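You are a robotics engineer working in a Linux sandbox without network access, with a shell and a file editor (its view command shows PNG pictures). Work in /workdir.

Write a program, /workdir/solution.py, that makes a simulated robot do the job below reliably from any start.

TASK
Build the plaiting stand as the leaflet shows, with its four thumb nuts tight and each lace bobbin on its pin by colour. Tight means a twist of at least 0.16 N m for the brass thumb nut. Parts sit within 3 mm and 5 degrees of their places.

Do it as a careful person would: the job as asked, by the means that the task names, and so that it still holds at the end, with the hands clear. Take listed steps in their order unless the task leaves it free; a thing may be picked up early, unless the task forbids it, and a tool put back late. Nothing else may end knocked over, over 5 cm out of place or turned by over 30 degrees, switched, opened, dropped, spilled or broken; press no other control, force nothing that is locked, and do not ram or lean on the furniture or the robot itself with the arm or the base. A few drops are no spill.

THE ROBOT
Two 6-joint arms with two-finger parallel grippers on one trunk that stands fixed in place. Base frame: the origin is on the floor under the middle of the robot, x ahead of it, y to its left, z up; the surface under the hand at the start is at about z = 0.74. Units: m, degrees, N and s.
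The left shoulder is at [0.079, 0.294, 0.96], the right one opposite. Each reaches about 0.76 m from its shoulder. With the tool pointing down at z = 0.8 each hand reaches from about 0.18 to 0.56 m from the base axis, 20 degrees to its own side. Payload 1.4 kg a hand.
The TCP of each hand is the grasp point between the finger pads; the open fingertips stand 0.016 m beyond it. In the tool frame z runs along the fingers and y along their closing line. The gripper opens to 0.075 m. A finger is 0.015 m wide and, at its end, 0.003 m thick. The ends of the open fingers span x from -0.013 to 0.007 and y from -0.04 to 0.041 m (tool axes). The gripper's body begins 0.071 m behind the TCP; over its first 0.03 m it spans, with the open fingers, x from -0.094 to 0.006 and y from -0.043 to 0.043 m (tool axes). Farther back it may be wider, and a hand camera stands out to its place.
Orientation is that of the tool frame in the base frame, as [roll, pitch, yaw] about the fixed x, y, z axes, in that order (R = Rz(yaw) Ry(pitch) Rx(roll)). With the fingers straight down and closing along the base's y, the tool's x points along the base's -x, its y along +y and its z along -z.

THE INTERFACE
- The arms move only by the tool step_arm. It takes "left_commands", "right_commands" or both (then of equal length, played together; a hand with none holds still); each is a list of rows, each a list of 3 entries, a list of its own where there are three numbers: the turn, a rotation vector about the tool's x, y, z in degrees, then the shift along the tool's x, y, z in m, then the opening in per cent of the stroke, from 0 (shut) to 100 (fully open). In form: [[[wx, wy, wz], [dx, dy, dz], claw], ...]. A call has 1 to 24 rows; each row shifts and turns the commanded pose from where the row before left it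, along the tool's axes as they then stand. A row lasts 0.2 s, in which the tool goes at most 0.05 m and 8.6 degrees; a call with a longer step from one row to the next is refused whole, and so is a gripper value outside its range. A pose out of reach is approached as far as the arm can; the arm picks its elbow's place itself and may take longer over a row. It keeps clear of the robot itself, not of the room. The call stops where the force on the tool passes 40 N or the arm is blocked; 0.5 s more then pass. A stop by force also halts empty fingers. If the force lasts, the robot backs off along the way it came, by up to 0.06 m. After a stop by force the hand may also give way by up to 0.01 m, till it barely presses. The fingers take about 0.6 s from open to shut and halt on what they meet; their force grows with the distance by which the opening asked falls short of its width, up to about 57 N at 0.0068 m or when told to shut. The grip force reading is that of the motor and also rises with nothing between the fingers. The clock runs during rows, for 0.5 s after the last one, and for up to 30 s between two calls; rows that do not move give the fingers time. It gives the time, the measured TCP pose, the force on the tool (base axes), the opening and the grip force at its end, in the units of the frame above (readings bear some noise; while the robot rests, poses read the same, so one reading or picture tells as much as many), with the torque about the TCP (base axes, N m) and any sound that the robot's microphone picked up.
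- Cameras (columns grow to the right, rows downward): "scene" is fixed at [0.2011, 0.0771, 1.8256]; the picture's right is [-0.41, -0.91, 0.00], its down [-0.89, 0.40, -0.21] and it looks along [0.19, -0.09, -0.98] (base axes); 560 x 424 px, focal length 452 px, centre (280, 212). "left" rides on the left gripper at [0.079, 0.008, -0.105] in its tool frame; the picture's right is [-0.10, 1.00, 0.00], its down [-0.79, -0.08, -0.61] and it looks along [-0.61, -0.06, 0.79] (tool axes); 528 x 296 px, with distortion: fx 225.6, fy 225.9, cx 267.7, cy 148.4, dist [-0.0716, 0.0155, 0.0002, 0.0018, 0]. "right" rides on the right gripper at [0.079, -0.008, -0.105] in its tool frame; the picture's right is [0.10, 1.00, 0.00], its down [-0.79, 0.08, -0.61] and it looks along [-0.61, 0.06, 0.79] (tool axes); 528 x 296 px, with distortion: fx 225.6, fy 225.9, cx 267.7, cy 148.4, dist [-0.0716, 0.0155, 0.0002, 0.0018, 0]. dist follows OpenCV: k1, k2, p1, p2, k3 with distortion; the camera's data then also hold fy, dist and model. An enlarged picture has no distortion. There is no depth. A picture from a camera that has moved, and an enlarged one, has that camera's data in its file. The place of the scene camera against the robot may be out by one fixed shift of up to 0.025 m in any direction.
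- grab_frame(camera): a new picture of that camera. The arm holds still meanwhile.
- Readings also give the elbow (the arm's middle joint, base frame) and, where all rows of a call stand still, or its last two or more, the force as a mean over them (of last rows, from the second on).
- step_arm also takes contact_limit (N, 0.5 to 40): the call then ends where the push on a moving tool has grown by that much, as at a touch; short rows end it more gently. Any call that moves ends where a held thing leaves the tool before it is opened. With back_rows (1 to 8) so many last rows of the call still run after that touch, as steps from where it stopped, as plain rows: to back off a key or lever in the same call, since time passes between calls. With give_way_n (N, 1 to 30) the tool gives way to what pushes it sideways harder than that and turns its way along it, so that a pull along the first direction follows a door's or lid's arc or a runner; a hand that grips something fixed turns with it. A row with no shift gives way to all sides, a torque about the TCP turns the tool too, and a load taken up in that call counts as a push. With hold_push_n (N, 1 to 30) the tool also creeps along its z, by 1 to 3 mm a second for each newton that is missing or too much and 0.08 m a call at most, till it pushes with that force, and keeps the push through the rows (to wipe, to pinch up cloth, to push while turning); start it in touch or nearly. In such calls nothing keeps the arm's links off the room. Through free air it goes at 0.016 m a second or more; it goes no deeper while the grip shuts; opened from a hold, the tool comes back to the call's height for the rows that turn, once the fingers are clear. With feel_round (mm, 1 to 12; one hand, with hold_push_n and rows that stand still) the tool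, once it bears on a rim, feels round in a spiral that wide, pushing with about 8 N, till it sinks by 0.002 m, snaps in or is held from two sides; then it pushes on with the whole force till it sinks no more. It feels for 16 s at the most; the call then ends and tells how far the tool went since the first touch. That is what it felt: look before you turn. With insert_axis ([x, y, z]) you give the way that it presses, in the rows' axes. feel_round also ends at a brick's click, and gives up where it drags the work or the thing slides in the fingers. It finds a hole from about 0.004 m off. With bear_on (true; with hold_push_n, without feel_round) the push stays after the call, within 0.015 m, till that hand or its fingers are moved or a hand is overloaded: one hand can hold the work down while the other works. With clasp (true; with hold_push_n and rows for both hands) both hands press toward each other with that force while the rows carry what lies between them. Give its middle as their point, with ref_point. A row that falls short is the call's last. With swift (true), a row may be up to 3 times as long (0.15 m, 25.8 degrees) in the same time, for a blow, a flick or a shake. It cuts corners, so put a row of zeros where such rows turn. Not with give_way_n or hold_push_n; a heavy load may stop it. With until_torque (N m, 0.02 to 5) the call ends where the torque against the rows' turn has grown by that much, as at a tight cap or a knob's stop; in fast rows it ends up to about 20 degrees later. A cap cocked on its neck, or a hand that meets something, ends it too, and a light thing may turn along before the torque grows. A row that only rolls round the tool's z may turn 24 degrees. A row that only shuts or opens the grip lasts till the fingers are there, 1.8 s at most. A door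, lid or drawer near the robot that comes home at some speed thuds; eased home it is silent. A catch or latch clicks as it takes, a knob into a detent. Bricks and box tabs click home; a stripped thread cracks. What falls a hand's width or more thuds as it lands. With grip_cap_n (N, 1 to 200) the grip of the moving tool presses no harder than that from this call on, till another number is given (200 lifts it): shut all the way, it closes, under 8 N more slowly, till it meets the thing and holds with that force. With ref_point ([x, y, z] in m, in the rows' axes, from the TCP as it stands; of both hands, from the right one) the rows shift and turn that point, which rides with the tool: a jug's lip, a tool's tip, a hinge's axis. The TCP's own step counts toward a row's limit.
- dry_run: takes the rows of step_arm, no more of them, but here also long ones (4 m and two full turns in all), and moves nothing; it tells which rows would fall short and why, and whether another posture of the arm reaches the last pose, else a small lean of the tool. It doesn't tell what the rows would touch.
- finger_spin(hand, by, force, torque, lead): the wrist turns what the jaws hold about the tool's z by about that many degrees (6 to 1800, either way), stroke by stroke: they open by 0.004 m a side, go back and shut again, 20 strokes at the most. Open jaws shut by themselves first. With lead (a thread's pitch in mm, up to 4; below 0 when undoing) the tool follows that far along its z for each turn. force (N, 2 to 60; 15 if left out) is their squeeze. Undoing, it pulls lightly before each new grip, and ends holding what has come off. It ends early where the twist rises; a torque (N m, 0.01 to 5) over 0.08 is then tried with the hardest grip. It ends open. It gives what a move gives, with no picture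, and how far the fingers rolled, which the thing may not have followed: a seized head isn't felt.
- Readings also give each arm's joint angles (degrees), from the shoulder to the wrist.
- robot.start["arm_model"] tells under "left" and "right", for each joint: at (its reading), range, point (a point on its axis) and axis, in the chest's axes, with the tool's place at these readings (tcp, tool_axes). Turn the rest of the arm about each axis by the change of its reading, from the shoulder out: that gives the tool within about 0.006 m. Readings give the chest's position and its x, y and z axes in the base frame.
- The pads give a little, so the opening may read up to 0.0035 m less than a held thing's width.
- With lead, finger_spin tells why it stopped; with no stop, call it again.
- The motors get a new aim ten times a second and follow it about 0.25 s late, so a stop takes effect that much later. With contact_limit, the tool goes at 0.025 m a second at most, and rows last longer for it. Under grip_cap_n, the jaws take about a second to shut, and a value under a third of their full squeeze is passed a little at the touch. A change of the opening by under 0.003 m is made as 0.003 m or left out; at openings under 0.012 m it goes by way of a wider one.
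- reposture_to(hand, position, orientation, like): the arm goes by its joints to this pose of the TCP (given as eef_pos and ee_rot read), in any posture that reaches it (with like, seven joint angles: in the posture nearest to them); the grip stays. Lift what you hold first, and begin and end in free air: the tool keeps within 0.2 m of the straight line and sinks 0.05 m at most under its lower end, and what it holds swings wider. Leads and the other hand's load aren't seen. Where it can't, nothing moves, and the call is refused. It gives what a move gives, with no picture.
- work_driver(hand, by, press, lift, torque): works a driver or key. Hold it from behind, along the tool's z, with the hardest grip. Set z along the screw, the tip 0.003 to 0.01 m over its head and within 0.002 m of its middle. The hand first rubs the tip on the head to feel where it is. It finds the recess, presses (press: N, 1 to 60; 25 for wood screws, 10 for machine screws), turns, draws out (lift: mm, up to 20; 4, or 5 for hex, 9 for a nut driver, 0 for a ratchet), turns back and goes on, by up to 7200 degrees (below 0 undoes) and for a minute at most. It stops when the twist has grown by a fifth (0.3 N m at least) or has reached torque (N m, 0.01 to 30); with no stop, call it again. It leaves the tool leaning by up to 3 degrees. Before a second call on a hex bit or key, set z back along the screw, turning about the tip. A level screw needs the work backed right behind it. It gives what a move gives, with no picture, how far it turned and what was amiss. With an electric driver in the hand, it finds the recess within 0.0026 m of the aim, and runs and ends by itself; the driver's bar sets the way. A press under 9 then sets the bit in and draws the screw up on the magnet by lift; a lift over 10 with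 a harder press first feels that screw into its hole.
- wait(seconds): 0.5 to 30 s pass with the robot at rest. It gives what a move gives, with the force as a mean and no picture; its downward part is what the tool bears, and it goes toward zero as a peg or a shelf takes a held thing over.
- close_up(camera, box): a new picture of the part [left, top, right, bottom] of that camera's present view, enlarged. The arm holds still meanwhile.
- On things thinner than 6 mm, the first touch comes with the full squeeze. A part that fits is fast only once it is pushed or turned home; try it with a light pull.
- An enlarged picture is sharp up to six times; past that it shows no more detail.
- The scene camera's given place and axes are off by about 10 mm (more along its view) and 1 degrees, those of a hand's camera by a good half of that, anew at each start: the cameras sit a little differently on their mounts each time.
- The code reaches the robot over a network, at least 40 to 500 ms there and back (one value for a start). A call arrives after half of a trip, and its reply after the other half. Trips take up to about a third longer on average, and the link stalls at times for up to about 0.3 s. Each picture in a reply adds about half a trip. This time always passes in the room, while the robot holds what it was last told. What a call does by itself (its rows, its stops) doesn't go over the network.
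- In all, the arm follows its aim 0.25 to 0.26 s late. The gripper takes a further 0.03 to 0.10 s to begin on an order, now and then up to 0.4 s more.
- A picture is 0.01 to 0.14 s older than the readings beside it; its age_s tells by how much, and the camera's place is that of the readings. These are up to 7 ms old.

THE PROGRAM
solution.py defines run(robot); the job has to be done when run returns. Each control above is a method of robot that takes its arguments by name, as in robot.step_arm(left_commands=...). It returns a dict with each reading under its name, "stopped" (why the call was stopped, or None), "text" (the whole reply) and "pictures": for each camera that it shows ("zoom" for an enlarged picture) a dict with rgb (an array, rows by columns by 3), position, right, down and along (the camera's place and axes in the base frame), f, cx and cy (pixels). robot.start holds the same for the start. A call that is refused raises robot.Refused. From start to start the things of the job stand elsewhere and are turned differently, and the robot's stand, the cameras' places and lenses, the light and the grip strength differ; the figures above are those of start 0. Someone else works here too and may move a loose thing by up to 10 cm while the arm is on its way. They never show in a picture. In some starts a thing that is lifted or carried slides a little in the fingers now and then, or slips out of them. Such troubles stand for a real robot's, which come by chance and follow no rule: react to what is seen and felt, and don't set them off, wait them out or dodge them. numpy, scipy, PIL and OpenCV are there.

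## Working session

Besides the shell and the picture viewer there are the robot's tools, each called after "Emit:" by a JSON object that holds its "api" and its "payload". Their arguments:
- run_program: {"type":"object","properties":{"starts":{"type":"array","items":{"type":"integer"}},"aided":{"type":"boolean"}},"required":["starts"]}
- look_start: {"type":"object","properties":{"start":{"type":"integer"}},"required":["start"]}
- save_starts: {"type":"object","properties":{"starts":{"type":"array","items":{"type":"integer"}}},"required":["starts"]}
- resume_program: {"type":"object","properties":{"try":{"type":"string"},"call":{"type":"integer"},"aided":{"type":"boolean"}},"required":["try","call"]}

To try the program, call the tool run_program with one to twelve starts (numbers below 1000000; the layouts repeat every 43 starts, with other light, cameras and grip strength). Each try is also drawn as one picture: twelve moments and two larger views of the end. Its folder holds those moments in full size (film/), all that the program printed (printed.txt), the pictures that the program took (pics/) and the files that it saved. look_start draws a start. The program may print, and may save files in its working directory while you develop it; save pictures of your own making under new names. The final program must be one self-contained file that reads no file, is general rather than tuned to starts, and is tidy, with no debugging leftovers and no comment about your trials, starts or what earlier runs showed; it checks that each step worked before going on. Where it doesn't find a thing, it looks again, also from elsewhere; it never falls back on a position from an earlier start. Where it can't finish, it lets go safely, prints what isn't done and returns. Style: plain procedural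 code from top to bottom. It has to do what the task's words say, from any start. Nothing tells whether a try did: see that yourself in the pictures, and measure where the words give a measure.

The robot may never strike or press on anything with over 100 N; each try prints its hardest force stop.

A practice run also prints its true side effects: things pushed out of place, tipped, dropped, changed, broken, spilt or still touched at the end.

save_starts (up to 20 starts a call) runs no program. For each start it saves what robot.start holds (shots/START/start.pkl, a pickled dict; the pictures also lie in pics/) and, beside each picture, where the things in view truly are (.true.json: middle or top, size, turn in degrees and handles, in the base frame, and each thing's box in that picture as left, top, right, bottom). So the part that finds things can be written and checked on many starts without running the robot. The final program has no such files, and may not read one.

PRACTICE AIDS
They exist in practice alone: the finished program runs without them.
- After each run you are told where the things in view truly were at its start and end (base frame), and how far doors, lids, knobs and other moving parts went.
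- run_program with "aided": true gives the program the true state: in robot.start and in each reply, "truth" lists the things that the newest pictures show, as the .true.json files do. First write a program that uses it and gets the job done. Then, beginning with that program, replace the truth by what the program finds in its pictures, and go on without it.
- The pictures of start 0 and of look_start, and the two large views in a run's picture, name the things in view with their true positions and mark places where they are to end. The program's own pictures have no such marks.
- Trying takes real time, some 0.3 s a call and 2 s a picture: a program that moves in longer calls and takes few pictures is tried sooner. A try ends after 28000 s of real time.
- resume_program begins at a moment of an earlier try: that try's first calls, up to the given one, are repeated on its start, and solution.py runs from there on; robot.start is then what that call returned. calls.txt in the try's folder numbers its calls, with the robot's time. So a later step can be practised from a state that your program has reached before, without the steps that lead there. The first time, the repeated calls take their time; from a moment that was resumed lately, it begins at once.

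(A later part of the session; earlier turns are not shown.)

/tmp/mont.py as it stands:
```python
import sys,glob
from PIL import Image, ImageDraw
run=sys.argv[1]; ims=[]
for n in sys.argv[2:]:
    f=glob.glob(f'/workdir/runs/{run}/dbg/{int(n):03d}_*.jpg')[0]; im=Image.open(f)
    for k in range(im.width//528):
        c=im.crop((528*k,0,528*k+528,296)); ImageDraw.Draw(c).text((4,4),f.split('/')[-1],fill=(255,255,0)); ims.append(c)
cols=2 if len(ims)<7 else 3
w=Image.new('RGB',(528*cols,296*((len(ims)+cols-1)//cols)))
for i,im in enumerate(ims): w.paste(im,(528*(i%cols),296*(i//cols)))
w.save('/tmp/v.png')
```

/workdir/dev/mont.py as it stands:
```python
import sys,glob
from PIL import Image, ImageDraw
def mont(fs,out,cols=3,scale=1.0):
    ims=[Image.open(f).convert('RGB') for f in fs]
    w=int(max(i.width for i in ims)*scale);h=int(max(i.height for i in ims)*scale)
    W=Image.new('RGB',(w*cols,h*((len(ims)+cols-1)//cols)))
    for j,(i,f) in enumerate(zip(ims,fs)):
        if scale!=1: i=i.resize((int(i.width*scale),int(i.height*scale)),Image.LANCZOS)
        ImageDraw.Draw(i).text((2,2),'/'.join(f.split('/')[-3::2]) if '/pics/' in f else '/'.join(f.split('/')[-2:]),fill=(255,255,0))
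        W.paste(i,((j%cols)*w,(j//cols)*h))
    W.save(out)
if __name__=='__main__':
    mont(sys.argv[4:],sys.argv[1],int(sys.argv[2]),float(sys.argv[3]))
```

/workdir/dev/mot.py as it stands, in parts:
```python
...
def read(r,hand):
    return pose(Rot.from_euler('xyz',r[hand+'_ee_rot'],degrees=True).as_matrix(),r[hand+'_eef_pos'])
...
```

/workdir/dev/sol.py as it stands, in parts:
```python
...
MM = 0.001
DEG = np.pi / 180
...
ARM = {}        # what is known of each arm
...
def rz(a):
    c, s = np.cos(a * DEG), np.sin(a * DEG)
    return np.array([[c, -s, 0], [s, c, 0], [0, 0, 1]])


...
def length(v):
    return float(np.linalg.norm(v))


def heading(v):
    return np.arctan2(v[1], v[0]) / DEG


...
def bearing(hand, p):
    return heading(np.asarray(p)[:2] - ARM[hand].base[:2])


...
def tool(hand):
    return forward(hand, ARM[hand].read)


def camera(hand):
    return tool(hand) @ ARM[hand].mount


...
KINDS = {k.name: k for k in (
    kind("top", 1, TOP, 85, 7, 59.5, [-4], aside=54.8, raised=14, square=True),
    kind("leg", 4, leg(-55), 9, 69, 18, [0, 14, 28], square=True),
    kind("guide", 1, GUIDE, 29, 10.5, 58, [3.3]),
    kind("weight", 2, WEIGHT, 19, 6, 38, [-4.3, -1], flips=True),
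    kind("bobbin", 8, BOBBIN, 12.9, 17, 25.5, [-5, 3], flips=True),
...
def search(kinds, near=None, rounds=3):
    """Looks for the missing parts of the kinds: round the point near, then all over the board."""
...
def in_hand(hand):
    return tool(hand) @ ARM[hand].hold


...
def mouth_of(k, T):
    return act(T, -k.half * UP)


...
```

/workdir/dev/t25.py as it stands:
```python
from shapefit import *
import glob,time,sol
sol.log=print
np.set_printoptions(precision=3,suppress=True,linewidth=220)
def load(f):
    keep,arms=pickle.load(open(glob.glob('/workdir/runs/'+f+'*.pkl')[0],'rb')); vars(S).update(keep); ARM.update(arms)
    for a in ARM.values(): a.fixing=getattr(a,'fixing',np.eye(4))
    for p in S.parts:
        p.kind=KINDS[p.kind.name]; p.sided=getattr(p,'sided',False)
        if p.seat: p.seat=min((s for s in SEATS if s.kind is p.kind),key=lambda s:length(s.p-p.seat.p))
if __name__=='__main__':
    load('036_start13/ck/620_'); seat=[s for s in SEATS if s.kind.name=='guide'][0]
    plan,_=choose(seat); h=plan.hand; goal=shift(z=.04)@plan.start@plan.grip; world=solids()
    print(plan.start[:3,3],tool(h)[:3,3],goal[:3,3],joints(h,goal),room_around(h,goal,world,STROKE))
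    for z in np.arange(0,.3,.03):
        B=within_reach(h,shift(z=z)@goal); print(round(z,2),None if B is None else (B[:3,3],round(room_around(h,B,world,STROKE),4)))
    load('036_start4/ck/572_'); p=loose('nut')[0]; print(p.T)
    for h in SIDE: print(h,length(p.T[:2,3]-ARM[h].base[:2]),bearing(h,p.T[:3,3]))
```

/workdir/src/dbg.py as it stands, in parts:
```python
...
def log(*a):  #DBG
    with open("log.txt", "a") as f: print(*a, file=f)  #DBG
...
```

```bash
cd /workdir/dev; cat > t44.py <<'E'
from t25 import *
import os,re
kind=sys.argv[1]
num=r'[-+]?\d*\.?\d+(?:e[-+]?\d+)?'
def vec(s): return np.array([float(x) for x in re.findall(num,s)])
out=[]
for d in sorted(glob.glob('/workdir/runs/0[34]?_start*')):
    if not os.path.exists(d+'/log.txt') or os.path.basename(d)<'037': continue
    L=open(d+'/log.txt').read().splitlines()
    marks=[i for i,l in enumerate(L) if l.startswith('== checkpoint')]+[len(L)]
    for a,b in zip(marks,marks[1:]):
        if 'hover_'+kind not in L[a]: continue
        call=re.search(r'call (\d+)',L[a])[1]
        try: keep,arms=pickle.load(open(f'{d}/ck/{call}_hover_{kind}.pkl','rb'))
        except Exception as e: continue
        ARM.update(arms); h=[h for h in arms if arms[h].part][0]
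        T=tool(h); k=KINDS[kind]; ray=mouth_of(k,in_hand(h))-camera(h)[:3,3]; R=rz(heading(ray)); slope=length(ray[:2])/-ray[2]
        seg=L[a:b]; tries=[]
        for l in seg:
            if 'attempt' in l: tries.append(vec(l.split('[')[1].split(']')[0])@R)
            if l.strip().startswith('seen'): tries[-1]=vec(l.split('[')[1])@R
        snk=[vec(l.split('[')[1].split(']')[0])@R for l in seg if 'sink' in l]
        ok=b<len(L) and ('set_' in L[b] or 'placed_' in L[b])
        grip=arms[h].plan.grip; tilt=round(np.arctan2(grip[0,2],-grip[2,2])/DEG)
        if not tries: continue
        out.append(dict(run=os.path.basename(d),call=call,h=h,tilt=tilt,gz=grip[2,3]/MM,slope=slope,ok=ok,tries=np.array(tries),sunk=snk[-1] if snk and ok else None,rel=(heading(-T[:3,0])-bearing(h,T[:3,3])+180)%360-180))
pickle.dump(out,open(f'/tmp/{kind}_stats.pkl','wb'))
import collections
print(collections.Counter((len(o['tries']) if o['ok'] else 99) for o in out))
for o in out:
    if len(o['tries'])>int(sys.argv[2]):
        t=o['tries']; bl=t[:-1] if o['ok'] else t
        print(o['run'],o['call'],o['h'][0],'tilt',o['tilt'],'gz',round(o['gz']),'slope',round(o['slope'],1),'n',len(t),'rim',np.median(bl[:,2]).round(1),'in',t[-1].round(1) if o['ok'] else '-','sunk',None if o['sunk'] is None else o['sunk'].round(1),'tried along',bl[:,0].min().round(1),bl[:,0].max().round(1),'across',bl[:,1].min().round(1),bl[:,1].max().round(1))
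E
python3 t44.py leg 2
```

```text
Counter({1: 87, 2: 23, 99: 21, 5: 7, 4: 7, 3: 3, 10: 3, 7: 2, 8: 2, 9: 1})
037_start0 145 l tilt 30 gz 17 slope 0.9 n 5 rim -1.8 in [ 2.6 -0.9 -8.2] sunk [ 3.  -0.7 -1.3] tried along -0.6 1.4 across 0.0 0.6
037_start13 151 r tilt 10 gz 17 slope 0.5 n 4 rim -0.1 in [ 0.6  0.7 -1.7] sunk [1.  1.2 0.4] tried along -0.0 3.4 across 1.9 2.8
037_start19 134 r tilt 25 gz 17 slope 0.8 n 3 rim -0.8 in [ 1.9  0.5 -2.9] sunk [2.8 1.  0.2] tried along 2.0 2.7 across 1.8 3.1
037_start2 205 r tilt 30 gz 17 slope 0.9 n 4 rim -3.4 in [ 3.9 -1.7 -5. ] sunk [ 4.3 -1.   0.8] tried along 0.5 3.6 across -2.0 -0.9
037_start4 181 r tilt 35 gz 17 slope 1.0 n 4 rim 0.3 in [ 0.9  0.  -2. ] sunk [ 1.3 -0.3  1.1] tried along -2.0 3.3 across -0.5 2.2
037_start57 300 r tilt 25 gz 17 slope 0.8 n 5 rim -1.2 in [ 1.8 -0.3 -5. ] sunk [ 2.7 -0.   3. ] tried along -0.7 1.7 across -0.6 1.9
037_start6 164 l tilt 40 gz 17 slope 1.2 n 10 rim 1.1 in - sunk None tried along -1.0 4.0 across -1.0 0.8
037_start6 201 l tilt 40 gz 17 slope 1.2 n 10 rim 2.5 in - sunk None tried along -2.7 0.9 across -1.4 2.5
037_start6 296 l tilt 45 gz 16 slope 1.4 n 5 rim -0.8 in [ 3.1  0.3 -3.1] sunk [ 3.9  0.1 -0.2] tried along 1.2 14.0 across -2.7 1.3
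041_start12 216 r tilt 40 gz 17 slope 1.2 n 3 rim 0.2 in [  0.4   1.7 -10. ] sunk [1.8 1.3 0.1] tried along -0.3 0.4 across 0.2 1.0
041_start15 139 r tilt 30 gz 17 slope 0.9 n 10 rim -2.1 in [ 3.   0.  -3.2] sunk [4.  0.1 0.1] tried along -1.0 2.3 across -0.9 1.4
041_start15 213 r tilt 30 gz 17 slope 0.9 n 10 rim -2.6 in - sunk None tried along -0.5 2.5 across -1.5 0.9
041_start15 251 r tilt 30 gz 17 slope 0.9 n 5 rim -2.5 in [ 2.5 -0.9 -8.1] sunk [ 2.9 -0.2 -3. ] tried along -1.0 1.5 across -0.3 0.4
041_start15 291 r tilt 35 gz 17 slope 1.0 n 9 rim -2.2 in [ 3.3 -0.1 -9.5] sunk [ 2.9 -0.6 -2.5] tried along -1.6 1.9 across -0.8 1.2
041_start16 148 r tilt 35 gz 17 slope 1.1 n 10 rim 0.1 in - sunk None tried along -1.0 2.2 across -0.7 1.2
041_start19 182 r tilt 15 gz 17 slope 0.7 n 10 rim -1.2 in - sunk None tried along -1.3 1.8 across -0.9 1.0
041_start19 220 r tilt 15 gz 17 slope 0.6 n 10 rim -1.0 in - sunk None tried along -1.1 1.6 across -0.6 1.7
041_start3 144 r tilt 10 gz 17 slope 0.6 n 3 rim -0.8 in [ 1.1 -0.2 -8.9] sunk [ 1.1 -0.2  3.6] tried along -0.4 0.4 across -1.3 -1.3
041_start48 174 l tilt 35 gz 17 slope 1.0 n 7 rim -0.2 in [ 1.4  0.2 -7.3] sunk [ 1.7  0.5 -0.2] tried along -1.3 1.0 across -1.5 1.2
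041_start48 217 r tilt 35 gz 17 slope 1.1 n 4 rim -1.1 in [ 1.3 -0.4 -3. ] sunk [ 2.1 -0.6  0. ] tried along -1.3 1.3 across -3.1 -0.3
041_start7 139 r tilt 40 gz 17 slope 1.2 n 10 rim -1.8 in - sunk None tried along -1.4 3.2 across -0.9 1.0
041_start8 244 r tilt 45 gz 16 slope 1.2 n 10 rim -1.1 in - sunk None tried along -1.0 2.0 across -1.3 2.0
041_start8 282 r tilt 45 gz 16 slope 1.2 n 7 rim -1.8 in [ 2.5 -1.1 -9.3] sunk [ 3.1 -1.1  1. ] tried along -0.1 1.3 across -3.0 0.0
042_start20 253 r tilt 45 gz 16 slope 1.4 n 10 rim -2.1 in - sunk None tried along -0.6 2.1 across -2.2 0.5
042_start20 291 r tilt 45 gz 16 slope 1.4 n 10 rim -1.6 in - sunk None tried along -0.4 3.2 across -2.2 1.6
042_start20 352 r tilt 45 gz 16 slope 1.4 n 10 rim -2.4 in - sunk None tried along -1.0 3.1 across -1.4 0.4
042_start20 390 r tilt 45 gz 16 slope 1.4 n 8 rim -2.1 in [ 3.1  0.1 -8.7] sunk [ 2.7  0.9 -0.9] tried along -0.8 3.7 across -0.3 1.7
042_start21 158 r tilt 40 gz 17 slope 1.1 n 10 rim -2.7 in - sunk None tried along -1.1 3.4 across -0.8 1.6
042_start21 195 r tilt 40 gz 17 slope 1.1 n 10 rim -3.6 in - sunk None tried along -0.8 3.4 across -0.8 1.9
042_start21 307 r tilt 30 gz 17 slope 0.9 n 10 rim -2.2 in - sunk None tried along -1.3 2.4 across -1.3 1.0
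042_start21 345 r tilt 30 gz 17 slope 0.9 n 8 rim -2.7 in [ 3.5 -0.9 -9.4] sunk [ 4.1 -0.9 -2.4] tried along -0.7 2.2 across -1.8 0.6
042_start21 390 r tilt 30 gz 17 slope 0.9 n 10 rim 1.2 in - sunk None tried along -2.1 2.2 across -0.6 1.7
042_start21 427 r tilt 30 gz 17 slope 0.9 n 10 rim 0.6 in [ 1.1 -0.8 -4.4] sunk [ 1.1 -0.8  6.8] tried along -1.5 10.2 across -0.9 2.3
042_start22 287 r tilt 35 gz 17 slope 1.0 n 5 rim -0.6 in [ 1.1  0.4 -2.7] sunk [ 2.4 -0.2  0.2] tried along -0.6 1.3 across 0.4 1.6
042_start24 191 r tilt 40 gz 17 slope 1.2 n 10 rim -2.0 in - sunk None tried along -0.7 3.5 across -1.1 0.9
042_start24 228 r tilt 40 gz 17 slope 1.2 n 10 rim -2.2 in [  4.1   0.5 -11.3] sunk [ 4.6 -0.  -2.3] tried along -0.6 3.8 across -1.2 1.4
042_start24 283 r tilt 55 gz 15 slope 1.7 n 10 rim -0.2 in - sunk None tried along -2.5 2.7 across -0.2 2.1
042_start24 319 r tilt 55 gz 15 slope 1.8 n 10 rim -0.4 in - sunk None tried along -1.1 4.5 across -0.5 1.9
042_start27 178 l tilt 30 gz 17 slope 1.0 n 4 rim -1.1 in [ 1.9 -0.8 -8.8] sunk [ 2.1 -0.3 -0.9] tried along -0.7 0.8 across -1.0 0.5
042_start28 139 r tilt 35 gz 17 slope 1.0 n 10 rim -2.3 in - sunk None tried along -1.7 3.8 across -1.4 1.4
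042_start28 176 r tilt 35 gz 17 slope 1.0 n 10 rim -3.1 in - sunk None tried along -1.0 2.9 across -1.1 1.5
042_start28 307 r tilt 35 gz 17 slope 1.0 n 5 rim -1.4 in [ 3.2 -0.2 -8.5] sunk [ 3.1  0.6 -1.6] tried along -0.7 1.2 across -0.1 0.8
042_start29 172 r tilt 35 gz 17 slope 1.1 n 4 rim 0.2 in [ 0.7  0.5 -7.4] sunk [0.9 0.7 0.2] tried along -1.8 0.1 across -0.1 0.6
042_start29 226 r tilt 20 gz 17 slope 0.7 n 5 rim -0.1 in [ 0.8  0.2 -2.6] sunk [1.2 0.9 0.6] tried along 0.4 4.0 across 0.8 2.5
042_start51 194 r tilt 45 gz 16 slope 1.3 n 10 rim -0.4 in - sunk None tried along -2.2 2.1 across -1.0 1.8
042_start51 232 r tilt 45 gz 16 slope 1.3 n 4 rim -1.1 in [  2.1   0.1 -10.9] sunk [ 1.6 -0.7 -0.2] tried along 0.2 1.6 across -2.4 -0.3
```

```bash
cd /workdir/dev; for k in weight nut bobbin guide top; do echo $k; python3 t44.py $k 4; done; cat > t45.py <<'E'
import pickle,numpy as np
np.set_printoptions(precision=2,suppress=True,linewidth=200)
for k in ('leg','weight','nut','bobbin','guide','top'):
    O=[o for o in pickle.load(open(f'/tmp/{k}_stats.pkl','rb')) if o['ok']]
    fin=lambda o:o['tries'][-1][:2] if o['sunk'] is None else (o['tries'][-1][:2]+o['sunk'][:2])/2
    F=np.array([fin(o) for o in O]); ok=np.abs(F).max(1)<6
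    print(k,'n',len(O),'mean',F[ok].mean(0),'sd',F[ok].std(0),'by hand',[(h,F[ok&np.array([o['h']==h for o in O])].mean(0)) for h in ('left','right') if any(o['h']==h for o in O)])
    M=[o for o in O if len(o['tries'])>1 and np.abs(fin(o)).max()<6]
    if len(M)>4:
        x=np.array([o['slope']*np.median(o['tries'][:-1,2]) for o in M]); y=np.array([fin(o)[0] for o in M]); c=np.polyfit(x,y,1)
        print('   multi n',len(M),'along = %.2f*slope*rim + %.2f'%tuple(c),'res',np.std(y-np.polyval(c,x)).round(2),'rim mean',np.mean([np.median(o['tries'][:-1,2]) for o in M]).round(2),'sd',np.std([np.median(o['tries'][:-1,2]) for o in M]).round(2),'slope',np.median([o['slope'] for o in M]).round(2), 'mean along',y.mean().round(2),y.std().round(2))
    S=[o for o in O if o['sunk'] is not None and abs(o['sunk'][2])<4]
    if S: print('   sunk z',np.mean([o['sunk'][2] for o in S]).round(2))
    if k=='leg':
        for lo,hi in ((0,16),(16,26),(26,36),(36,46),(46,90)):
            m=ok&np.array([lo<=o['tilt']<hi for o in O]); print('   tilt',lo,hi,m.sum(),F[m].mean(0),F[m].std(0))
E
python3 t45.py
```

```text
weight
Counter({1: 63, 2: 5})
nut
Counter({1: 98, 2: 16, 99: 9, 3: 4, 7: 3, 4: 2, 5: 1})
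041_start16 405 l tilt 35 gz 13 slope 2.1 n 7 rim -0.9 in [-1.6 -0.5 -3.1] sunk None tried along -3.5 5.5 across -0.3 1.1
041_start44 580 l tilt 20 gz 13 slope 1.3 n 7 rim -1.6 in [ 0.2  0.1 -3.7] sunk None tried along -1.1 1.7 across -0.7 1.4
041_start8 637 l tilt 15 gz 13 slope 1.0 n 10 rim -8.0 in - sunk None tried along -0.6 4.0 across -0.7 0.7
041_start8 1164 l tilt 15 gz 13 slope 1.0 n 10 rim 2.0 in - sunk None tried along -3.2 1.0 across -0.9 0.9
041_start8 1200 l tilt 15 gz 13 slope 1.0 n 10 rim 2.4 in - sunk None tried along -3.1 0.6 across -1.2 0.7
042_start23 424 l tilt 25 gz 13 slope 1.4 n 7 rim -1.0 in [-0.5 -0.4 -3.6] sunk None tried along -0.9 2.0 across -0.5 1.6
042_start25 625 l tilt 10 gz 16 slope 0.9 n 5 rim -0.8 in [-0.4  0.5 -2.1] sunk None tried along -0.1 2.5 across -0.3 0.5
042_start26 627 l tilt 15 gz 13 slope 1.1 n 8 rim -6.4 in - sunk None tried along -0.9 2.5 across -0.5 1.2
bobbin
Counter({1: 147, 2: 29, 3: 15, 4: 3, 7: 1})
042_start28 895 r tilt 55 gz 18 slope 4.3 n 7 rim 1.2 in [-1.6 -0.2  0.5] sunk [ 1.4 -0.4  1.1] tried along -2.3 1.1 across -1.5 1.3
guide
Counter({1: 24, 2: 2, 99: 2})
042_start28 751 l tilt 25 gz 21 slope 1.2 n 10 rim 0.0 in - sunk None tried along -1.7 3.1 across -0.9 1.3
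042_start28 788 l tilt 25 gz 21 slope 1.3 n 10 rim -1.0 in - sunk None tried along -0.6 2.4 across -1.0 2.7
top
Counter({1: 23, 99: 9, 3: 3, 5: 3, 6: 1, 8: 1, 7: 1, 9: 1})
037_start4 289 l tilt 10 gz 13 slope 1.0 n 10 rim -0.8 in - sunk None tried along -1.8 5.6 across -4.6 1.8
037_start4 315 l tilt 10 gz 13 slope 1.0 n 5 rim -0.5 in [  1.2   0.4 -11.4] sunk [1.3 0.9 1. ] tried along -1.7 3.0 across -2.8 1.0
037_start57 341 l tilt 10 gz 13 slope 1.0 n 5 rim -0.8 in [ 0.8  0.1 -2.3] sunk [3.1 2.4 2.7] tried along -1.1 6.8 across -7.7 0.9
041_start12 248 l tilt 20 gz 13 slope 1.3 n 10 rim 0.6 in - sunk None tried along -2.6 1.8 across -1.2 1.4
041_start12 273 l tilt 20 gz 13 slope 1.4 n 10 rim 0.6 in - sunk None tried along -2.7 8.5 across -0.4 4.7
041_start44 250 l tilt 15 gz 13 slope 1.2 n 5 rim -0.5 in [-1.6 -0.3 -8.3] sunk [-4.  -1.6  2.8] tried along -1.8 5.6 across -0.3 2.5
041_start7 282 l tilt 30 gz 13 slope 1.8 n 10 rim 1.4 in - sunk None tried along -2.8 4.5 across -0.4 1.0
041_start7 307 l tilt 30 gz 13 slope 1.8 n 10 rim 1.7 in - sunk None tried along -0.4 7.6 across -0.9 1.4
041_start8 403 l tilt 15 gz 13 slope 1.1 n 6 rim 0.3 in [-0.2 -0.  -7.4] sunk [-0.6 -0.1  2.1] tried along -1.9 0.7 across -0.6 0.8
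042_start21 480 l tilt 35 gz 13 slope 2.2 n 10 rim 1.6 in - sunk None tried along -4.0 6.1 across -0.4 1.1
042_start21 510 l tilt 35 gz 13 slope 2.2 n 10 rim 1.7 in - sunk None tried along -3.1 7.4 across -0.8 0.9
042_start21 567 l tilt 35 gz 13 slope 2.1 n 8 rim 1.0 in [-2.8 -1.  -7.3] sunk [-5.2 -3.4  3.4] tried along -2.3 1.4 across 0.1 2.8
042_start25 343 l tilt 10 gz 13 slope 1.1 n 7 rim 0.0 in [-1.1  1.1 -7.6] sunk [-1.4  1.5  1.4] tried along -1.3 2.1 across -5.9 0.9
042_start26 256 l tilt 15 gz 13 slope 1.2 n 10 rim 0.4 in - sunk None tried along -2.2 3.9 across -3.8 2.0
042_start26 283 l tilt 15 gz 13 slope 1.3 n 10 rim 0.7 in - sunk None tried along -3.1 8.1 across -6.0 3.1
042_start51 342 l tilt 15 gz 13 slope 1.2 n 9 rim -0.2 in [  0.2   0.1 -10.3] sunk [-0.1  0.5  0.8] tried along -1.4 4.1 across -4.6 1.5
leg n 135 mean [1.47 0.04] sd [1.31 0.57] by hand [('left', array([ 1.93, -0.03])), ('right', array([1.32, 0.07]))]
   multi n 48 along = -0.87*slope*rim + 1.15 res 0.74 rim mean -0.65 sd 1.4 slope 0.94 mean along 1.64 1.51
   sunk z -0.09
   tilt 0 16 34 [ 0.69 -0.02] [0.7  0.49]
   tilt 16 26 20 [1.11 0.22] [0.77 0.43]
   tilt 26 36 33 [ 1.72 -0.03] [1.15 0.6 ]
   tilt 36 46 25 [1.91 0.06] [1.63 0.56]
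   tilt 46 90 23 [2.09 0.08] [1.52 0.71]
weight n 68 mean [ 0.1  -0.13] sd [0.59 0.4 ] by hand [('left', array([ 0.11, -0.14])), ('right', array([ 0.07, -0.08]))]
   multi n 5 along = -0.06*slope*rim + 0.31 res 0.33 rim mean -0.56 sd 0.62 slope 0.87 mean along 0.33 0.33
   sunk z 0.19
nut n 124 mean [-0.43 -0.16] sd [0.76 0.41] by hand [('left', array([-0.45, -0.14])), ('right', array([-0.28, -0.31]))]
   multi n 26 along = -0.39*slope*rim + -1.30 res 0.71 rim mean -0.82 sd 1.06 slope 1.17 mean along -0.93 0.87
bobbin n 195 mean [-0.2   0.02] sd [1.14 0.46] by hand [('left', array([-0.02,  0.07])), ('right', array([-0.37, -0.02]))]
   multi n 48 along = -0.28*slope*rim + -1.04 res 1.64 rim mean 0.09 sd 0.79 slope 1.98 mean along -1.18 1.76
   sunk z 0.29
guide n 26 mean [-0.25  0.01] sd [0.65 0.45] by hand [('left', array([-0.33,  0.01])), ('right', array([ 0.  , -0.01]))]
   sunk z 1.52
top n 33 mean [-0.78  0.16] sd [1.18 0.88] by hand [('left', array([-0.78,  0.16]))]
   multi n 10 along = -0.67*slope*rim + -1.29 res 1.69 rim mean -0.32 sd 0.62 slope 1.06 mean along -1.14 1.8
   sunk z 1.63
```

```bash
cd /workdir/runs/042_start24; grep -n "" log.txt | sed -n '370,392p;511,640p' | cut -c1-150
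```

```text
370:inspect leg 0.76 [ 4.9 -1.7  0.1 -0.  -0.  -0.1]
371:   [117_inspect_leg t=404.0]
372:      settle [ 0.3  1.6  6.7  0.2 -0.6 -0.3]
373:      settle [ 1.6  1.2  5.9  0.2 -0.8  0.1]
374:      settle [ 0.9  0.6  3.3  0.1 -0.5 -0.1]
375:      settle [ 0.8  0.5  3.3  0.1 -0.5 -0. ]
376:      settle [-0.6  0.9  1.6 -0.1  0.1  0. ]
377:      settle [-0.6  0.9  1.5 -0.1  0.1  0. ]
378:      settle [-0.2  0.6  1.1 -0.1  0.  -0.1]
379:   at grip [-0.4  0.3  0.9 -0.1  0.  -0.1]
380:   closed 0.0173 55.2 [-0.  -0.  -0.5  0.1 -0.2  0.1]
381:   stand 3.0 0.72 0.68 [-0.87  0.61 -0.18  0.02 -0.01 -0.13]
382:   [118_stand t=428.4]
383:   hold 0.65 0.45 [ 0.22 -0.18  0.04 -0.    0.02 -0.06]
384:   [119_hold t=428.4]
385:== checkpoint hover_leg: call 283 t=430.3 wall=15:21:33 cpu=63
386:   attempt 0 [ 2.6  2.  -0.1] offset [0. 0. 0.] drift [-0.7 -1.4 -1.  -0.3  0.3  0.2] [0.8, 2.1, 2.2] 433.5
387:   stand 1.0 0.67 0.76 [ 0.07 -0.4   0.07  0.   -0.   -0.03]
388:   [120_stand t=433.5]
389:   hold 0.61 0.45 [ 0.01 -0.03  0.01  0.02 -0.   -0.05]
390:   [121_hold t=433.5]
391:      seen [ 2.5  2.3 -0.2]
392:   attempt 1 [ 0.5  1.4 -0.5] offset [-0.3  0.   0. ] drift [-0.2 -0.9 -1.  -0.3  0.3  0.2] [-1.4, -1.2, 1.3] 437.5
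511:TROUBLE the leg does not go onto its seat
512:== checkpoint trouble: call 351 t=520.9 wall=15:27:51 cpu=73
513:plan leg right tilt 55 cost 60.1 yaws 1 1 lean 1 0 width 0.018000000000000002
514:inspect leg 0.69 [-3.8 -6.4 -3.2 -0.  -0.1 -0.4]
515:   [162_inspect_leg t=623.4]
516:      settle [ 2.1  1.   7.1  0.1 -0.2  0.7]
517:      settle [ 2.1  2.   7.1  0.2 -0.4  0.7]
518:      settle [ 0.5 -0.5  2.5 -0.1 -0.1  0.2]
519:      settle [ 0.2  0.7  2.4  0.  -0.3  0.4]
520:      settle [-0.1 -0.9  1.1  0.1  0.1 -0.1]
521:   at grip [ 0.7 -0.7  1.3  0.1 -0.2 -0. ]
522:   closed 0.0 42.0 [-0.5  0.4 -1.6 -0.2  0.2  0.2]
523:TROUBLE the leg is not well between the fingers
524:== checkpoint trouble: call 394 t=635.1 wall=15:33:12 cpu=75
525:plan leg right tilt 55 cost 74.2 yaws 0 1 lean 1 0 width 0.018000000000000002
526:inspect leg 0.47 [-0.8 -9.1  3.9  0.1  0.2  2.5]
527:   [163_inspect_leg t=639.4]
528:      settle [-0.2 -1.1  1.2 -0.   0.  -0.2]
529:      settle [ 1.2  0.1  1.7  0.2 -0.3  0.1]
530:   at grip [-0.1 -0.6 -0.8  0.1  0.   0. ]
531:   closed 0.0 42.3 [-0.8 -0.1 -0.6 -0.1  0.2 -0.3]
532:TROUBLE the leg is not well between the fingers
533:== checkpoint trouble: call 404 t=648.0 wall=15:33:29 cpu=77
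534:plan leg right tilt 55 cost 83.6 yaws 3 1 lean 1 0 width 0.018000000000000002
535:inspect leg 0.6 [-0.9 -1.  -2.   0.   0.  -0.1]
536:   [164_inspect_leg t=651.9]
537:   at grip [-0.4 -0.1 -0.4 -0.  -0.  -0. ]
538:   closed 0.0 42.2 [-0.4 -0.2 -0.9 -0.1 -0.   0. ]
539:TROUBLE the leg is not well between the fingers
540:== checkpoint trouble: call 412 t=658.9 wall=15:33:43 cpu=78
541:plan leg right tilt 55 cost 97.6 yaws 3 1 lean 1 0 width 0.018000000000000002
542:inspect leg 0.59 [-0.2 -0.4 -2.   0.1  0.  -0. ]
543:   [165_inspect_leg t=662.4]
544:   at grip [ 0.1 -0.7 -0.1 -0.1  0.2 -0. ]
545:   closed 0.0 42.3 [-0.2 -0.1 -1.  -0.  -0.1  0.1]
546:TROUBLE the leg is not well between the fingers
547:== checkpoint trouble: call 420 t=669.5 wall=15:33:57 cpu=79
548:plan leg right tilt 60 cost 104.4 yaws 3 1 lean 1 0 width 0.018000000000000002
549:inspect leg 0.6 [-7.1 -6.3 -1.2 -0.5 -0.2  1. ]
550:   [166_inspect_leg t=673.7]
551:   at grip [ 0.2  0.1 -0.1 -0.1  0.1 -0.2]
552:   closed 0.0 42.0 [ 0.3  0.3  0.3  0.1 -0.3 -0. ]
553:TROUBLE the leg is not well between the fingers
554:== checkpoint trouble: call 428 t=680.7 wall=15:34:12 cpu=81
555:plan leg right tilt 55 cost 101.3 yaws 4 1 lean 1 0 width 0.018000000000000002
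556:inspect leg 0.61 [-5.1 -4.5  2.5  0.1 -0.  -1.3]
557:   [167_inspect_leg t=685.2]
558:   at grip [ 0.   0.4 -0.4 -0.1  0.1  0.2]
559:   closed 0.0 42.3 [ 0.  -0.3 -0.1  0.1  0.  -0.1]
560:TROUBLE the leg is not well between the fingers
561:== checkpoint trouble: call 436 t=692.3 wall=15:34:28 cpu=82
562:plan leg right tilt 55 cost 111.7 yaws 2 1 lean 1 0 width 0.018000000000000002
563:inspect leg 0.6 [-0.3 -5.8  6.7 -0.2  0.   0.3]
564:   [168_inspect_leg t=695.9]
565:      settle [-0.5 -0.1 -1.6 -0.1  0.  -0.4]
566:      settle [-0.7 -0.1 -1.3  0.2  0.1  0. ]
567:      settle [-1.1  0.2 -1.9  0.   0.3  0.1]
568:   at grip [ 0.2 -0.6 -0.6  0.   0.  -0. ]
569:   closed 0.0 42.6 [ 1.   0.1  1.   0.1 -0.3  0.1]
570:TROUBLE the leg is not well between the fingers
571:== checkpoint trouble: call 447 t=705.5 wall=15:34:45 cpu=83
572:plan leg right tilt 55 cost 111.5 yaws 3 1 lean 1 0 width 0.018000000000000002
573:inspect leg 0.64 [-1.6 -3.6  4.5  0.1  0.1 -0.2]
574:   [169_inspect_leg t=709.0]
575:      settle [ 1.1 -0.1  3.2 -0.  -0.3 -0.1]
576:      settle [ 0.1  0.2  1.  -0.  -0.3 -0. ]
577:   at grip [ 0.3 -0.4 -0.2 -0.1 -0.2 -0.1]
578:   closed 0.0 41.8 [ 0.5 -0.3 -1.5 -0.   0.2 -0. ]
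579:TROUBLE the leg is not well between the fingers
580:== checkpoint trouble: call 457 t=717.7 wall=15:35:00 cpu=84
581:plan leg right tilt 55 cost 125.5 yaws 2 1 lean 1 0 width 0.018000000000000002
582:inspect leg 0.69 [-0.   4.   5.7 -0.4 -0.   0.8]
583:   [170_inspect_leg t=721.3]
584:      settle [-0.1 -1.2  1.1 -0.1 -0.  -0.1]
585:   at grip [-0.2 -0.1 -0.9  0.2  0.2  0.1]
586:   closed 0.0 42.2 [ 0.1  0.2 -0.  -0.   0.   0.1]
587:TROUBLE the leg is not well between the fingers
588:== checkpoint trouble: call 466 t=729.3 wall=15:35:16 cpu=86
589:plan leg right tilt 55 cost 134.2 yaws 3 1 lean 1 0 width 0.018000000000000002
590:inspect leg 0.62 [-9.  -4.2 -8.2  0.2 -0.2 -0.7]
591:   [171_inspect_leg t=733.0]
592:   at grip [-0.7  0.1 -0.4 -0.2  0.5  0.1]
593:   closed 0.0 42.7 [ 1.8  0.2  0.5  0.1 -0.6 -0. ]
594:TROUBLE the leg is not well between the fingers
595:== checkpoint trouble: call 474 t=740.6 wall=15:35:31 cpu=87
596:plan leg right tilt 65 cost 109.6 yaws 3 1 lean 1 0 width 0.018000000000000002
597:inspect leg 0.71 [-0.6 -1.5 -1.   0.2  0.  -0.2]
598:   [172_inspect_leg t=745.6]
599:   at grip [-0.3  0.1  0.9  0.1 -0.   0. ]
600:   closed 0.0 42.3 [-0.1 -0.   0.   0.  -0.1  0. ]
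601:TROUBLE the leg is not well between the fingers
602:== checkpoint trouble: call 482 t=752.4 wall=15:35:46 cpu=89
603:plan leg right tilt 60 cost 118.4 yaws 2 1 lean 1 0 width 0.018000000000000002
604:inspect leg 0.76 [-2.9 -0.5  1.6 -0.  -0.  -0.4]
605:   [173_inspect_leg t=757.2]
606:   at grip [-0.2 -0.1 -0.6 -0.   0.1  0.3]
607:   closed 0.0 42.5 [ 0.1  0.  -0.5 -0.2 -0.  -0.3]
608:TROUBLE the leg is not well between the fingers
609:== checkpoint trouble: call 490 t=764.5 wall=15:36:04 cpu=90
610:plan leg right tilt 60 cost 132.5 yaws 2 1 lean 1 0 width 0.018000000000000002
611:inspect leg 0.75 [-1.7 -0.8  0.7  0.1  0.  -0.1]
612:   [174_inspect_leg t=768.7]
613:   at grip [ 0.4 -0.6 -0.1 -0.1  0.1  0.1]
614:   closed 0.0 42.0 [ 0.1  0.3  0.2 -0.1 -0.   0. ]
615:TROUBLE the leg is not well between the fingers
616:== checkpoint trouble: call 498 t=776.0 wall=15:36:20 cpu=92
617:plan leg right tilt 60 cost 146.5 yaws 2 1 lean 1 0 width 0.018000000000000002
618:inspect leg 0.78 [-2.  -0.8  0.1  0.  -0.  -0. ]
619:   [175_inspect_leg t=780.3]
620:   at grip [ 0.6  0.8  0.9 -0.  -0.2  0.1]
621:   closed 0.0 42.6 [ 0.  -0.7 -0.8  0.   0.2 -0. ]
622:TROUBLE the leg is not well between the fingers
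623:== checkpoint trouble: call 506 t=787.2 wall=15:36:36 cpu=94
624:plan leg right tilt 55 cost 143.5 yaws 2 1 lean 1 0 width 0.018000000000000002
625:inspect leg 0.73 [-5.3  1.   7.9  0.1 -0.   0.3]
626:   [176_inspect_leg t=792.0]
627:      settle [ 0.9 -1.4  0.  -0.1 -0.1 -0.2]
628:   at grip [-0.6  0.5 -0.4 -0.   0.2 -0.1]
629:   closed 0.0 42.4 [-0.   0.1 -0.3  0.1 -0.2 -0. ]
630:TROUBLE the leg is not well between the fingers
631:== checkpoint trouble: call 515 t=799.9 wall=15:36:53 cpu=95
632:plan leg right tilt 55 cost 139.7 yaws 2 1 lean 1 0 width 0.018000000000000002
633:inspect leg 0.72 [-2.2 -0.6 -0.8 -0.1 -0.1  0.1]
634:   [177_inspect_leg t=804.0]
635:      settle [-1.  -0.  -1.1  0.1  0.1 -0. ]
636:   at grip [-0.7 -0.5 -0.6  0.1  0.2 -0. ]
637:   closed 0.0 42.2 [ 0.9 -0.1  0.9  0.  -0.1  0. ]
638:TROUBLE the leg is not well between the fingers
639:== checkpoint trouble: call 524 t=812.2 wall=15:37:10 cpu=97
640:plan leg right tilt 80 cost 152.5 yaws 2 1 lean 1 0 width 0.018000000000000002
```

```bash
python3 /tmp/mont.py 042_start24 118 119 120 121 162 164 175
```

```text
(no output)
```

View /tmp/v.png

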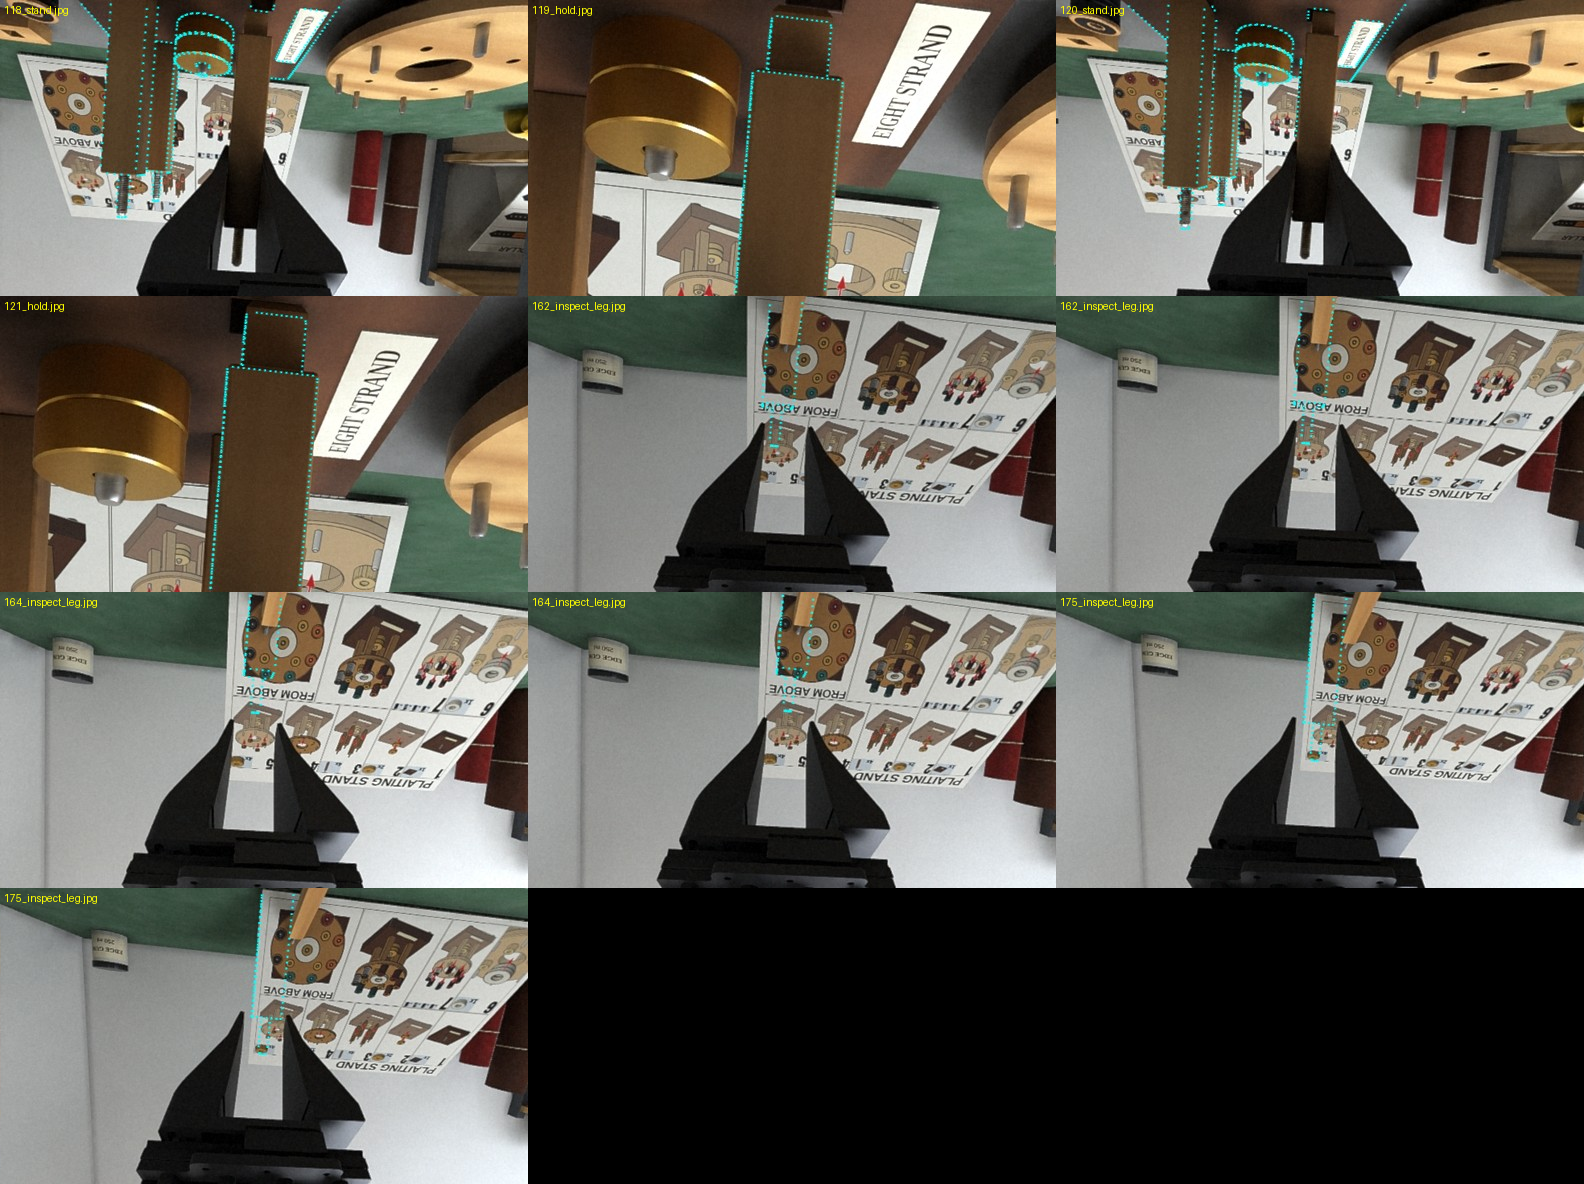

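```bash
cd /workdir/src; cat f_find.py
```

```text
# ---------------------------------------------------------------- finding the parts

TINTS = {"black": (55, 53, 54), "teal": (50, 130, 140), "red": (135, 53, 51), "orange": (200, 116, 66)}
OVERVIEW = [(-60, -150), (-230, -150), (-230, 40), (-70, 40), (-230, 230), (-230, 420), (-60, 420), (-60, 590), (-230, 590)]


def new_part(k, T, tint=None):
    """face is the direction of the side that has to come up, where the sides look alike and one has proved wrong."""
    return Record(kind=k, T=T, tint=tint, seat=None, tight=False, face=None)


def of_kind(name):
    return [p for p in S.parts if p.kind.name == name]


def loose(name):
    return [p for p in of_kind(name) if p.seat is None]


def missing(k):
    return k.count - len(of_kind(k.name))


def is_upside_down(part):
    return part.face is not None and part.face[2] < -0.7


def forget(part):
    S.parts = [p for p in S.parts if p is not part]


def floor_under(p):
    """The height of the table, the board, the foot or the seated top, whichever bears a thing at p."""
    x, y, _ = act(inv(S.rack), p) / MM
    u, v, w = act(inv(S.foot), p) / MM
    if np.hypot(u, v) < 85 and w > 100 and any(top.seat for top in of_kind("top")):
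        return TOP_Z
    if max(abs(u), abs(v)) < 75:
        return FOOT_Z
    return BOARD_Z if abs(x + 130) < 174 and abs(y - 226) < 369 else TABLE_Z


def rest_height(k, R):
    return k.half * abs(R[2, 2]) + k.radius * np.hypot(R[0, 2], R[1, 2])


def attitudes(k, upset):
    """The ways in which a part may lie: upright, or else every other way."""
    if k.name == "leg":
        return [rz(yaw) @ ry(90) for yaw in range(0, 360, 8)] * upset
    if not upset:
        return [np.eye(3)]
    if k.name == "top":
        return [rz(yaw) @ ry(12) for yaw in range(0, 360, 90)]
    tilted = [rz(yaw) @ ry(slope) for yaw in range(0, 360, 45) for slope in (22, 45)]
    lying = [rz(yaw) @ ry(90) for yaw in range(0, 180 if k.flips else 360, 15)]
    return tilted + lying + [ry(180)] * (not k.flips)


def on_ray(pic, p, z):
    eye = pic.eye[:3, 3]
    return eye + (p - eye) * (z - eye[2]) / (p[2] - eye[2])


def candidates(shape, pic, poses, reach):
    """Scores and places for a shape in the picture, within reach of each of the poses; the best come first."""
    found = []
    for T in poses:
        cells = grid(reach + 0.035, 0.07) + T[:3, 3]
        for cell in cells[inside(pic, pixels(pic, cells), -40)]:
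            shifts = grid(0.036, 1.5 * length(cell - pic.eye[:3, 3]) / pic.f + 0.5 * MM)
            scores = scan(shape, pose(T[:3, :3], cell), pic, shifts, 1.6, (), 5)
            found += [(score, pose(T[:3, :3], cell + d)) for score, d in peaks(scores, shifts, 3, 0.015) if score > 0.25]
    return sorted(found, key=lambda f: -f[0])


def stands_out(k, T, pic):
    """The share of a part's image that has a colour unlike all that lies round it."""
    uv = pixels(pic, part_balls(k, T)[:, :3])
    middle, rim = uv.mean(0), uv[ConvexHull(uv, qhull_options="QJ").vertices]
    d = np.log(sample(pic.img, middle + 0.7 * (uv[::3] - middle)) + 8)[:, None] - np.log(sample(pic.img, middle + 1.3 * (rim - middle)) + 8)
    unlike = np.linalg.norm(d - 0.65 * d.mean(2, keepdims=True), axis=2) > 0.2
    return float(np.mean(unlike.mean(1) ** 4))


def is_new(k, T, pic, cover):
    """Whether a part may lie at T, in plain view and clear of what is known."""
    p, core = T[:3, 3], lambda other: min(other.radius, other.half)
    return (inside(pic, pixels(pic, p), 10) and act(inv(S.rack), p)[0] < 0.09
            and all(length(p - q.T[:3, 3]) > core(k) + core(q.kind) - 2 * MM for q in S.parts)
            and abs(p[2] - rest_height(k, T) - floor_under(p)) < 0.025 and unhidden(pic, p[None] + 2 * MM * UP, cover)[0])


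def tint_of(k, T, pic, others):
    """The colour of a part's upper face, or of its side where it lies."""
    a = np.arange(0, 360, 15) * DEG
    face = np.column_stack([0.6 * k.radius * np.cos(a), 0.6 * k.radius * np.sin(a), k.half * np.sign(T[2, 2]) + 0 * a])
    side = np.outer(np.cos(a), 0.6 * k.half * UP)
    return colour(pic, act(T, face if abs(T[2, 2]) > 0.6 else side), others)


def hue_gap(tint, name):
    return length(np.diff(np.log(tint / TINTS[name])))


def colour_fits(k, tint):
    if tint is None:
        return False
    if k.name == "guide":
        return tint.min() > 120 and tint.max() < 1.4 * tint.min()
    if k.name == "bobbin":
        return hue_gap(tint, "black") > 0.4 or tint.max() < 100
    return tint[0] > 1.2 * tint[2] or tint.min() > 200


def measure(k, T, pic, others, reach=0.0):
    """Fits a loose part near the pose T; where that agrees with the picture, its height is taken from what bears it."""
    doubt = [12, 12, 4, 1.5, 1.5, 10] if reach and lean(T) < 3 else [12, 12, 12, 10, 10, 10]
    if reach:
        T, share = locate(k.shape, T, [pic], doubt, reach, others)
    else:
        T, share = fit(k.shape, T, [pic], doubt, (10, 7, 5, 3, 2, 2), others)
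    if k.flips and T[2, 2] < 0:
        T = T @ pose(ry(180))
    for R, slope in [(rz(heading(T[:3, 0])), 0.3)] * bool(lean(T) < 20) + [(T[:3, :3], 3)]:
        levels = [floor_under(T[:3, 3] + d) + rest_height(k, R) + z for d in grid(0.016, 0.016) for z in (0, k.raised)]
        level = min(levels, key=lambda z: abs(z - T[2, 3]))
        if abs(level - T[2, 3]) < 0.04 * length(T[:3, 3] - pic.eye[:3, 3]):
            rested = pose(R, on_ray(pic, T[:3, 3], level))
            rested, rested_share = fit(k.shape, rested, [pic], [10, 10, 0.8, slope, slope, 5], (5, 3, 2, 2), others)
            if rested_share > share - 0.16 or rested[:3, 2] @ T[:3, 2] > np.cos(6 * DEG):
                return rested, max(share, rested_share)
    return T, share


def likely_places(k, pic, upset):
    """The few places in a wide picture that look most like a part of the kind."""
    below = on_ray(pic, act(pic.eye, [*(np.array(pic.img.shape[1::-1]) / 2 - pic.c) / pic.f, 1]), BOARD_Z - 4 * MM)
    areas = [(below + 1.3 * k.raised * UP, 0.25)]
    if not k.square and (S.dropped is not None or any(p.seat for p in S.parts)):
        areas += [(np.r_[S.foot[:2, 3], z], 0.07) for z in {FOOT_Z, floor_under(S.foot[:3, 3] + UP)}]
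    cover, rated, kept = things() + pic.hands, [], []
    for centre, reach in areas:
        poses = [pose(R, centre + rest_height(k, R) * UP) for R in attitudes(k, upset)]
        for score, T in candidates(DISC if k.name == "top" else k.shape, pic, poses, reach)[:600]:
            rated.append((score * (0.2 + stands_out(k, T, pic)), T))
    for rating, T in sorted(rated, key=lambda r: -r[0])[:100]:
        if len(kept) < missing(k) + 1 and rating > 0.25 and all(length(T[:3, 3] - p) > 0.015 for p in kept):
            if is_new(k, T, pic, cover) and colour_fits(k, tint_of(k, T, pic, cover)):
                log("   likely", k.name, round(rating, 2), (T[:3, 3] / MM).round(), round(lean(T)))  #DBG
                kept.append(T[:3, 3])
    return kept


def close_width(k):
    return 0.07 + max(2.2 * k.radius, 3.4 * k.half)


def examine(k, p, pic, cover):
    """The pose in which a part near the point p fits an enlarged picture best, and how well."""
    spins = [rz(a) for a in range(0, 90, 3)] if k.name == "top" else [np.eye(3)]
    shifts, tried = grid(0.008 + 0.1 * k.radius, 3 * length(p - pic.eye[:3, 3]) / pic.f), []
    for R, spin in itertools.product(attitudes(k, False) + attitudes(k, True), spins):
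        T = pose(R @ spin, on_ray(pic, p, floor_under(p) + rest_height(k, R) + k.raised))
        scores = scan(k.shape, T, pic, shifts, 3.5, cover + pic.hands, 10)
        tried.append((scores.max() + 0.1 * (lean(T) < 1), shift(*shifts[scores.argmax()]) @ T))
    fits = [measure(k, T, pic, cover) for _, T in sorted(tried, key=lambda t: -t[0])[:6]]
    ray = (p - pic.eye[:3, 3]) / length(p - pic.eye[:3, 3])
    fits = [(T, share * (k.half > k.radius or abs(T[:3, 2] @ ray) > 0.25)) for T, share in fits]    # seen on edge, a disc is like any edge
    T, share = max(fits, key=lambda f: f[1] + 0.08 * (lean(f[0]) < 3))
    return T, share - 0.4 * max(0, 0.85 - share_shown(k.shape, T, pic, cover)) - max(0, 0.4 - stands_out(k, T, pic))


def discover(k, hand, wide, upset, least):
    """Takes note of the parts of a kind that the hand's camera sees and that are not known yet."""
    for p in likely_places(k, wide, upset):
        if missing(k):
            pic, cover = snap(hand, p, close_width(k)), things()
            T, share = examine(k, p, pic, cover)
            tint = tint_of(k, T, pic, cover)
            log("   seen", k.name, round(share, 2), round(share_shown(k.shape, T, pic, cover), 2), round(stands_out(k, T, pic), 2), (T[:3, 3] / MM).round(), round(lean(T)), None if tint is None else tint.round(), missing(k), is_new(k, T, pic, cover), colour_fits(k, tint))  #DBG
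            show("seen_" + k.name, [pic], [(k.shape, T)], cover)  #DBG
            if share > least and is_new(k, T, pic, cover) and colour_fits(k, tint):
                S.parts.append(new_part(k, T, tint))


def find_rack():
    guess = np.r_[S.foot[:2, 3] + [0.085, -0.23], BOARD_Z]
    for aside, slant in ((0, 15), (30, 25), (-30, 25), (0, 35)):
        if not (hand := try_to_see(guess + 0.04 * UP, 0.3, aside=aside, slant=slant)):
            continue
        pic = snap(hand, guess + 0.05 * UP, 0.45)
        places = candidates(FULL_RACK, pic, [pose(rz(yaw), guess) for yaw in range(-6, 7, 3)], 0.07)[:8]
        fits = [fit(FULL_RACK, T, [pic], [10, 10, 3, 0.4, 0.4, 3]) for _, T in places]
        T, share = max(fits + [(None, 0)], key=lambda f: f[1])
        log("rack", share)  #DBG
        if share > 0.6:
            show("rack", [pic], [(FULL_RACK, T)])  #DBG
            S.rack = pose(rz(heading(T[:3, 0])), [*T[:2, 3], BOARD_Z])
            S.parts += [new_part(KINDS["leg"], S.rack @ shift(0, y * MM, 0.069)) for y in RACK_YS]
            return
    raise Trouble("the rack with the legs is not to be found")


def search(kinds, near=None, rounds=3):
    """Looks for the missing parts of the kinds: round the point near, then all over the board."""
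    board = [act(S.rack, np.array([x, y, 0]) * MM) for x, y in OVERVIEW]
    if any(top.seat for top in of_kind("top")):
        board += [np.r_[S.foot[:2, 3], TOP_Z]] + [np.r_[S.foot[:2, 3] + [0.11, y], BOARD_Z] for y in (0.09, -0.09)]
    tours = [([near], 0, 0, 0.66), ([near], 50, 20, 0.62), ([near], -50, 20, 0.58)] * (near is not None)
    tours += [(board, 0, 0, 0.66), (board[::-1], 40, 15, 0.62), (board, -40, 15, 0.55)][:rounds]
    for (places, aside, slant, least), upset in itertools.product(tours, (False, True)):
        for p in places:
            if not any(missing(k) for k in kinds):
                return
            if hand := try_to_see(p, 0.3, aside=aside, slant=slant):
                wide = snap(hand, p, 0.42)
                for k in filter(missing, kinds):
                    discover(k, hand, wide, upset, least)
                show("search", [wide], [(p.kind.shape, p.T) for p in S.parts])  #DBG


def survey():
    find_rack()
    S.keep_off = [(WALL + box(400, 600, 0, 50, -100, 226), S.rack)]
    search(list(KINDS.values()), rounds=2)
    S.keep_off = [(WALL + BOARD + PEGS, S.rack)]
```

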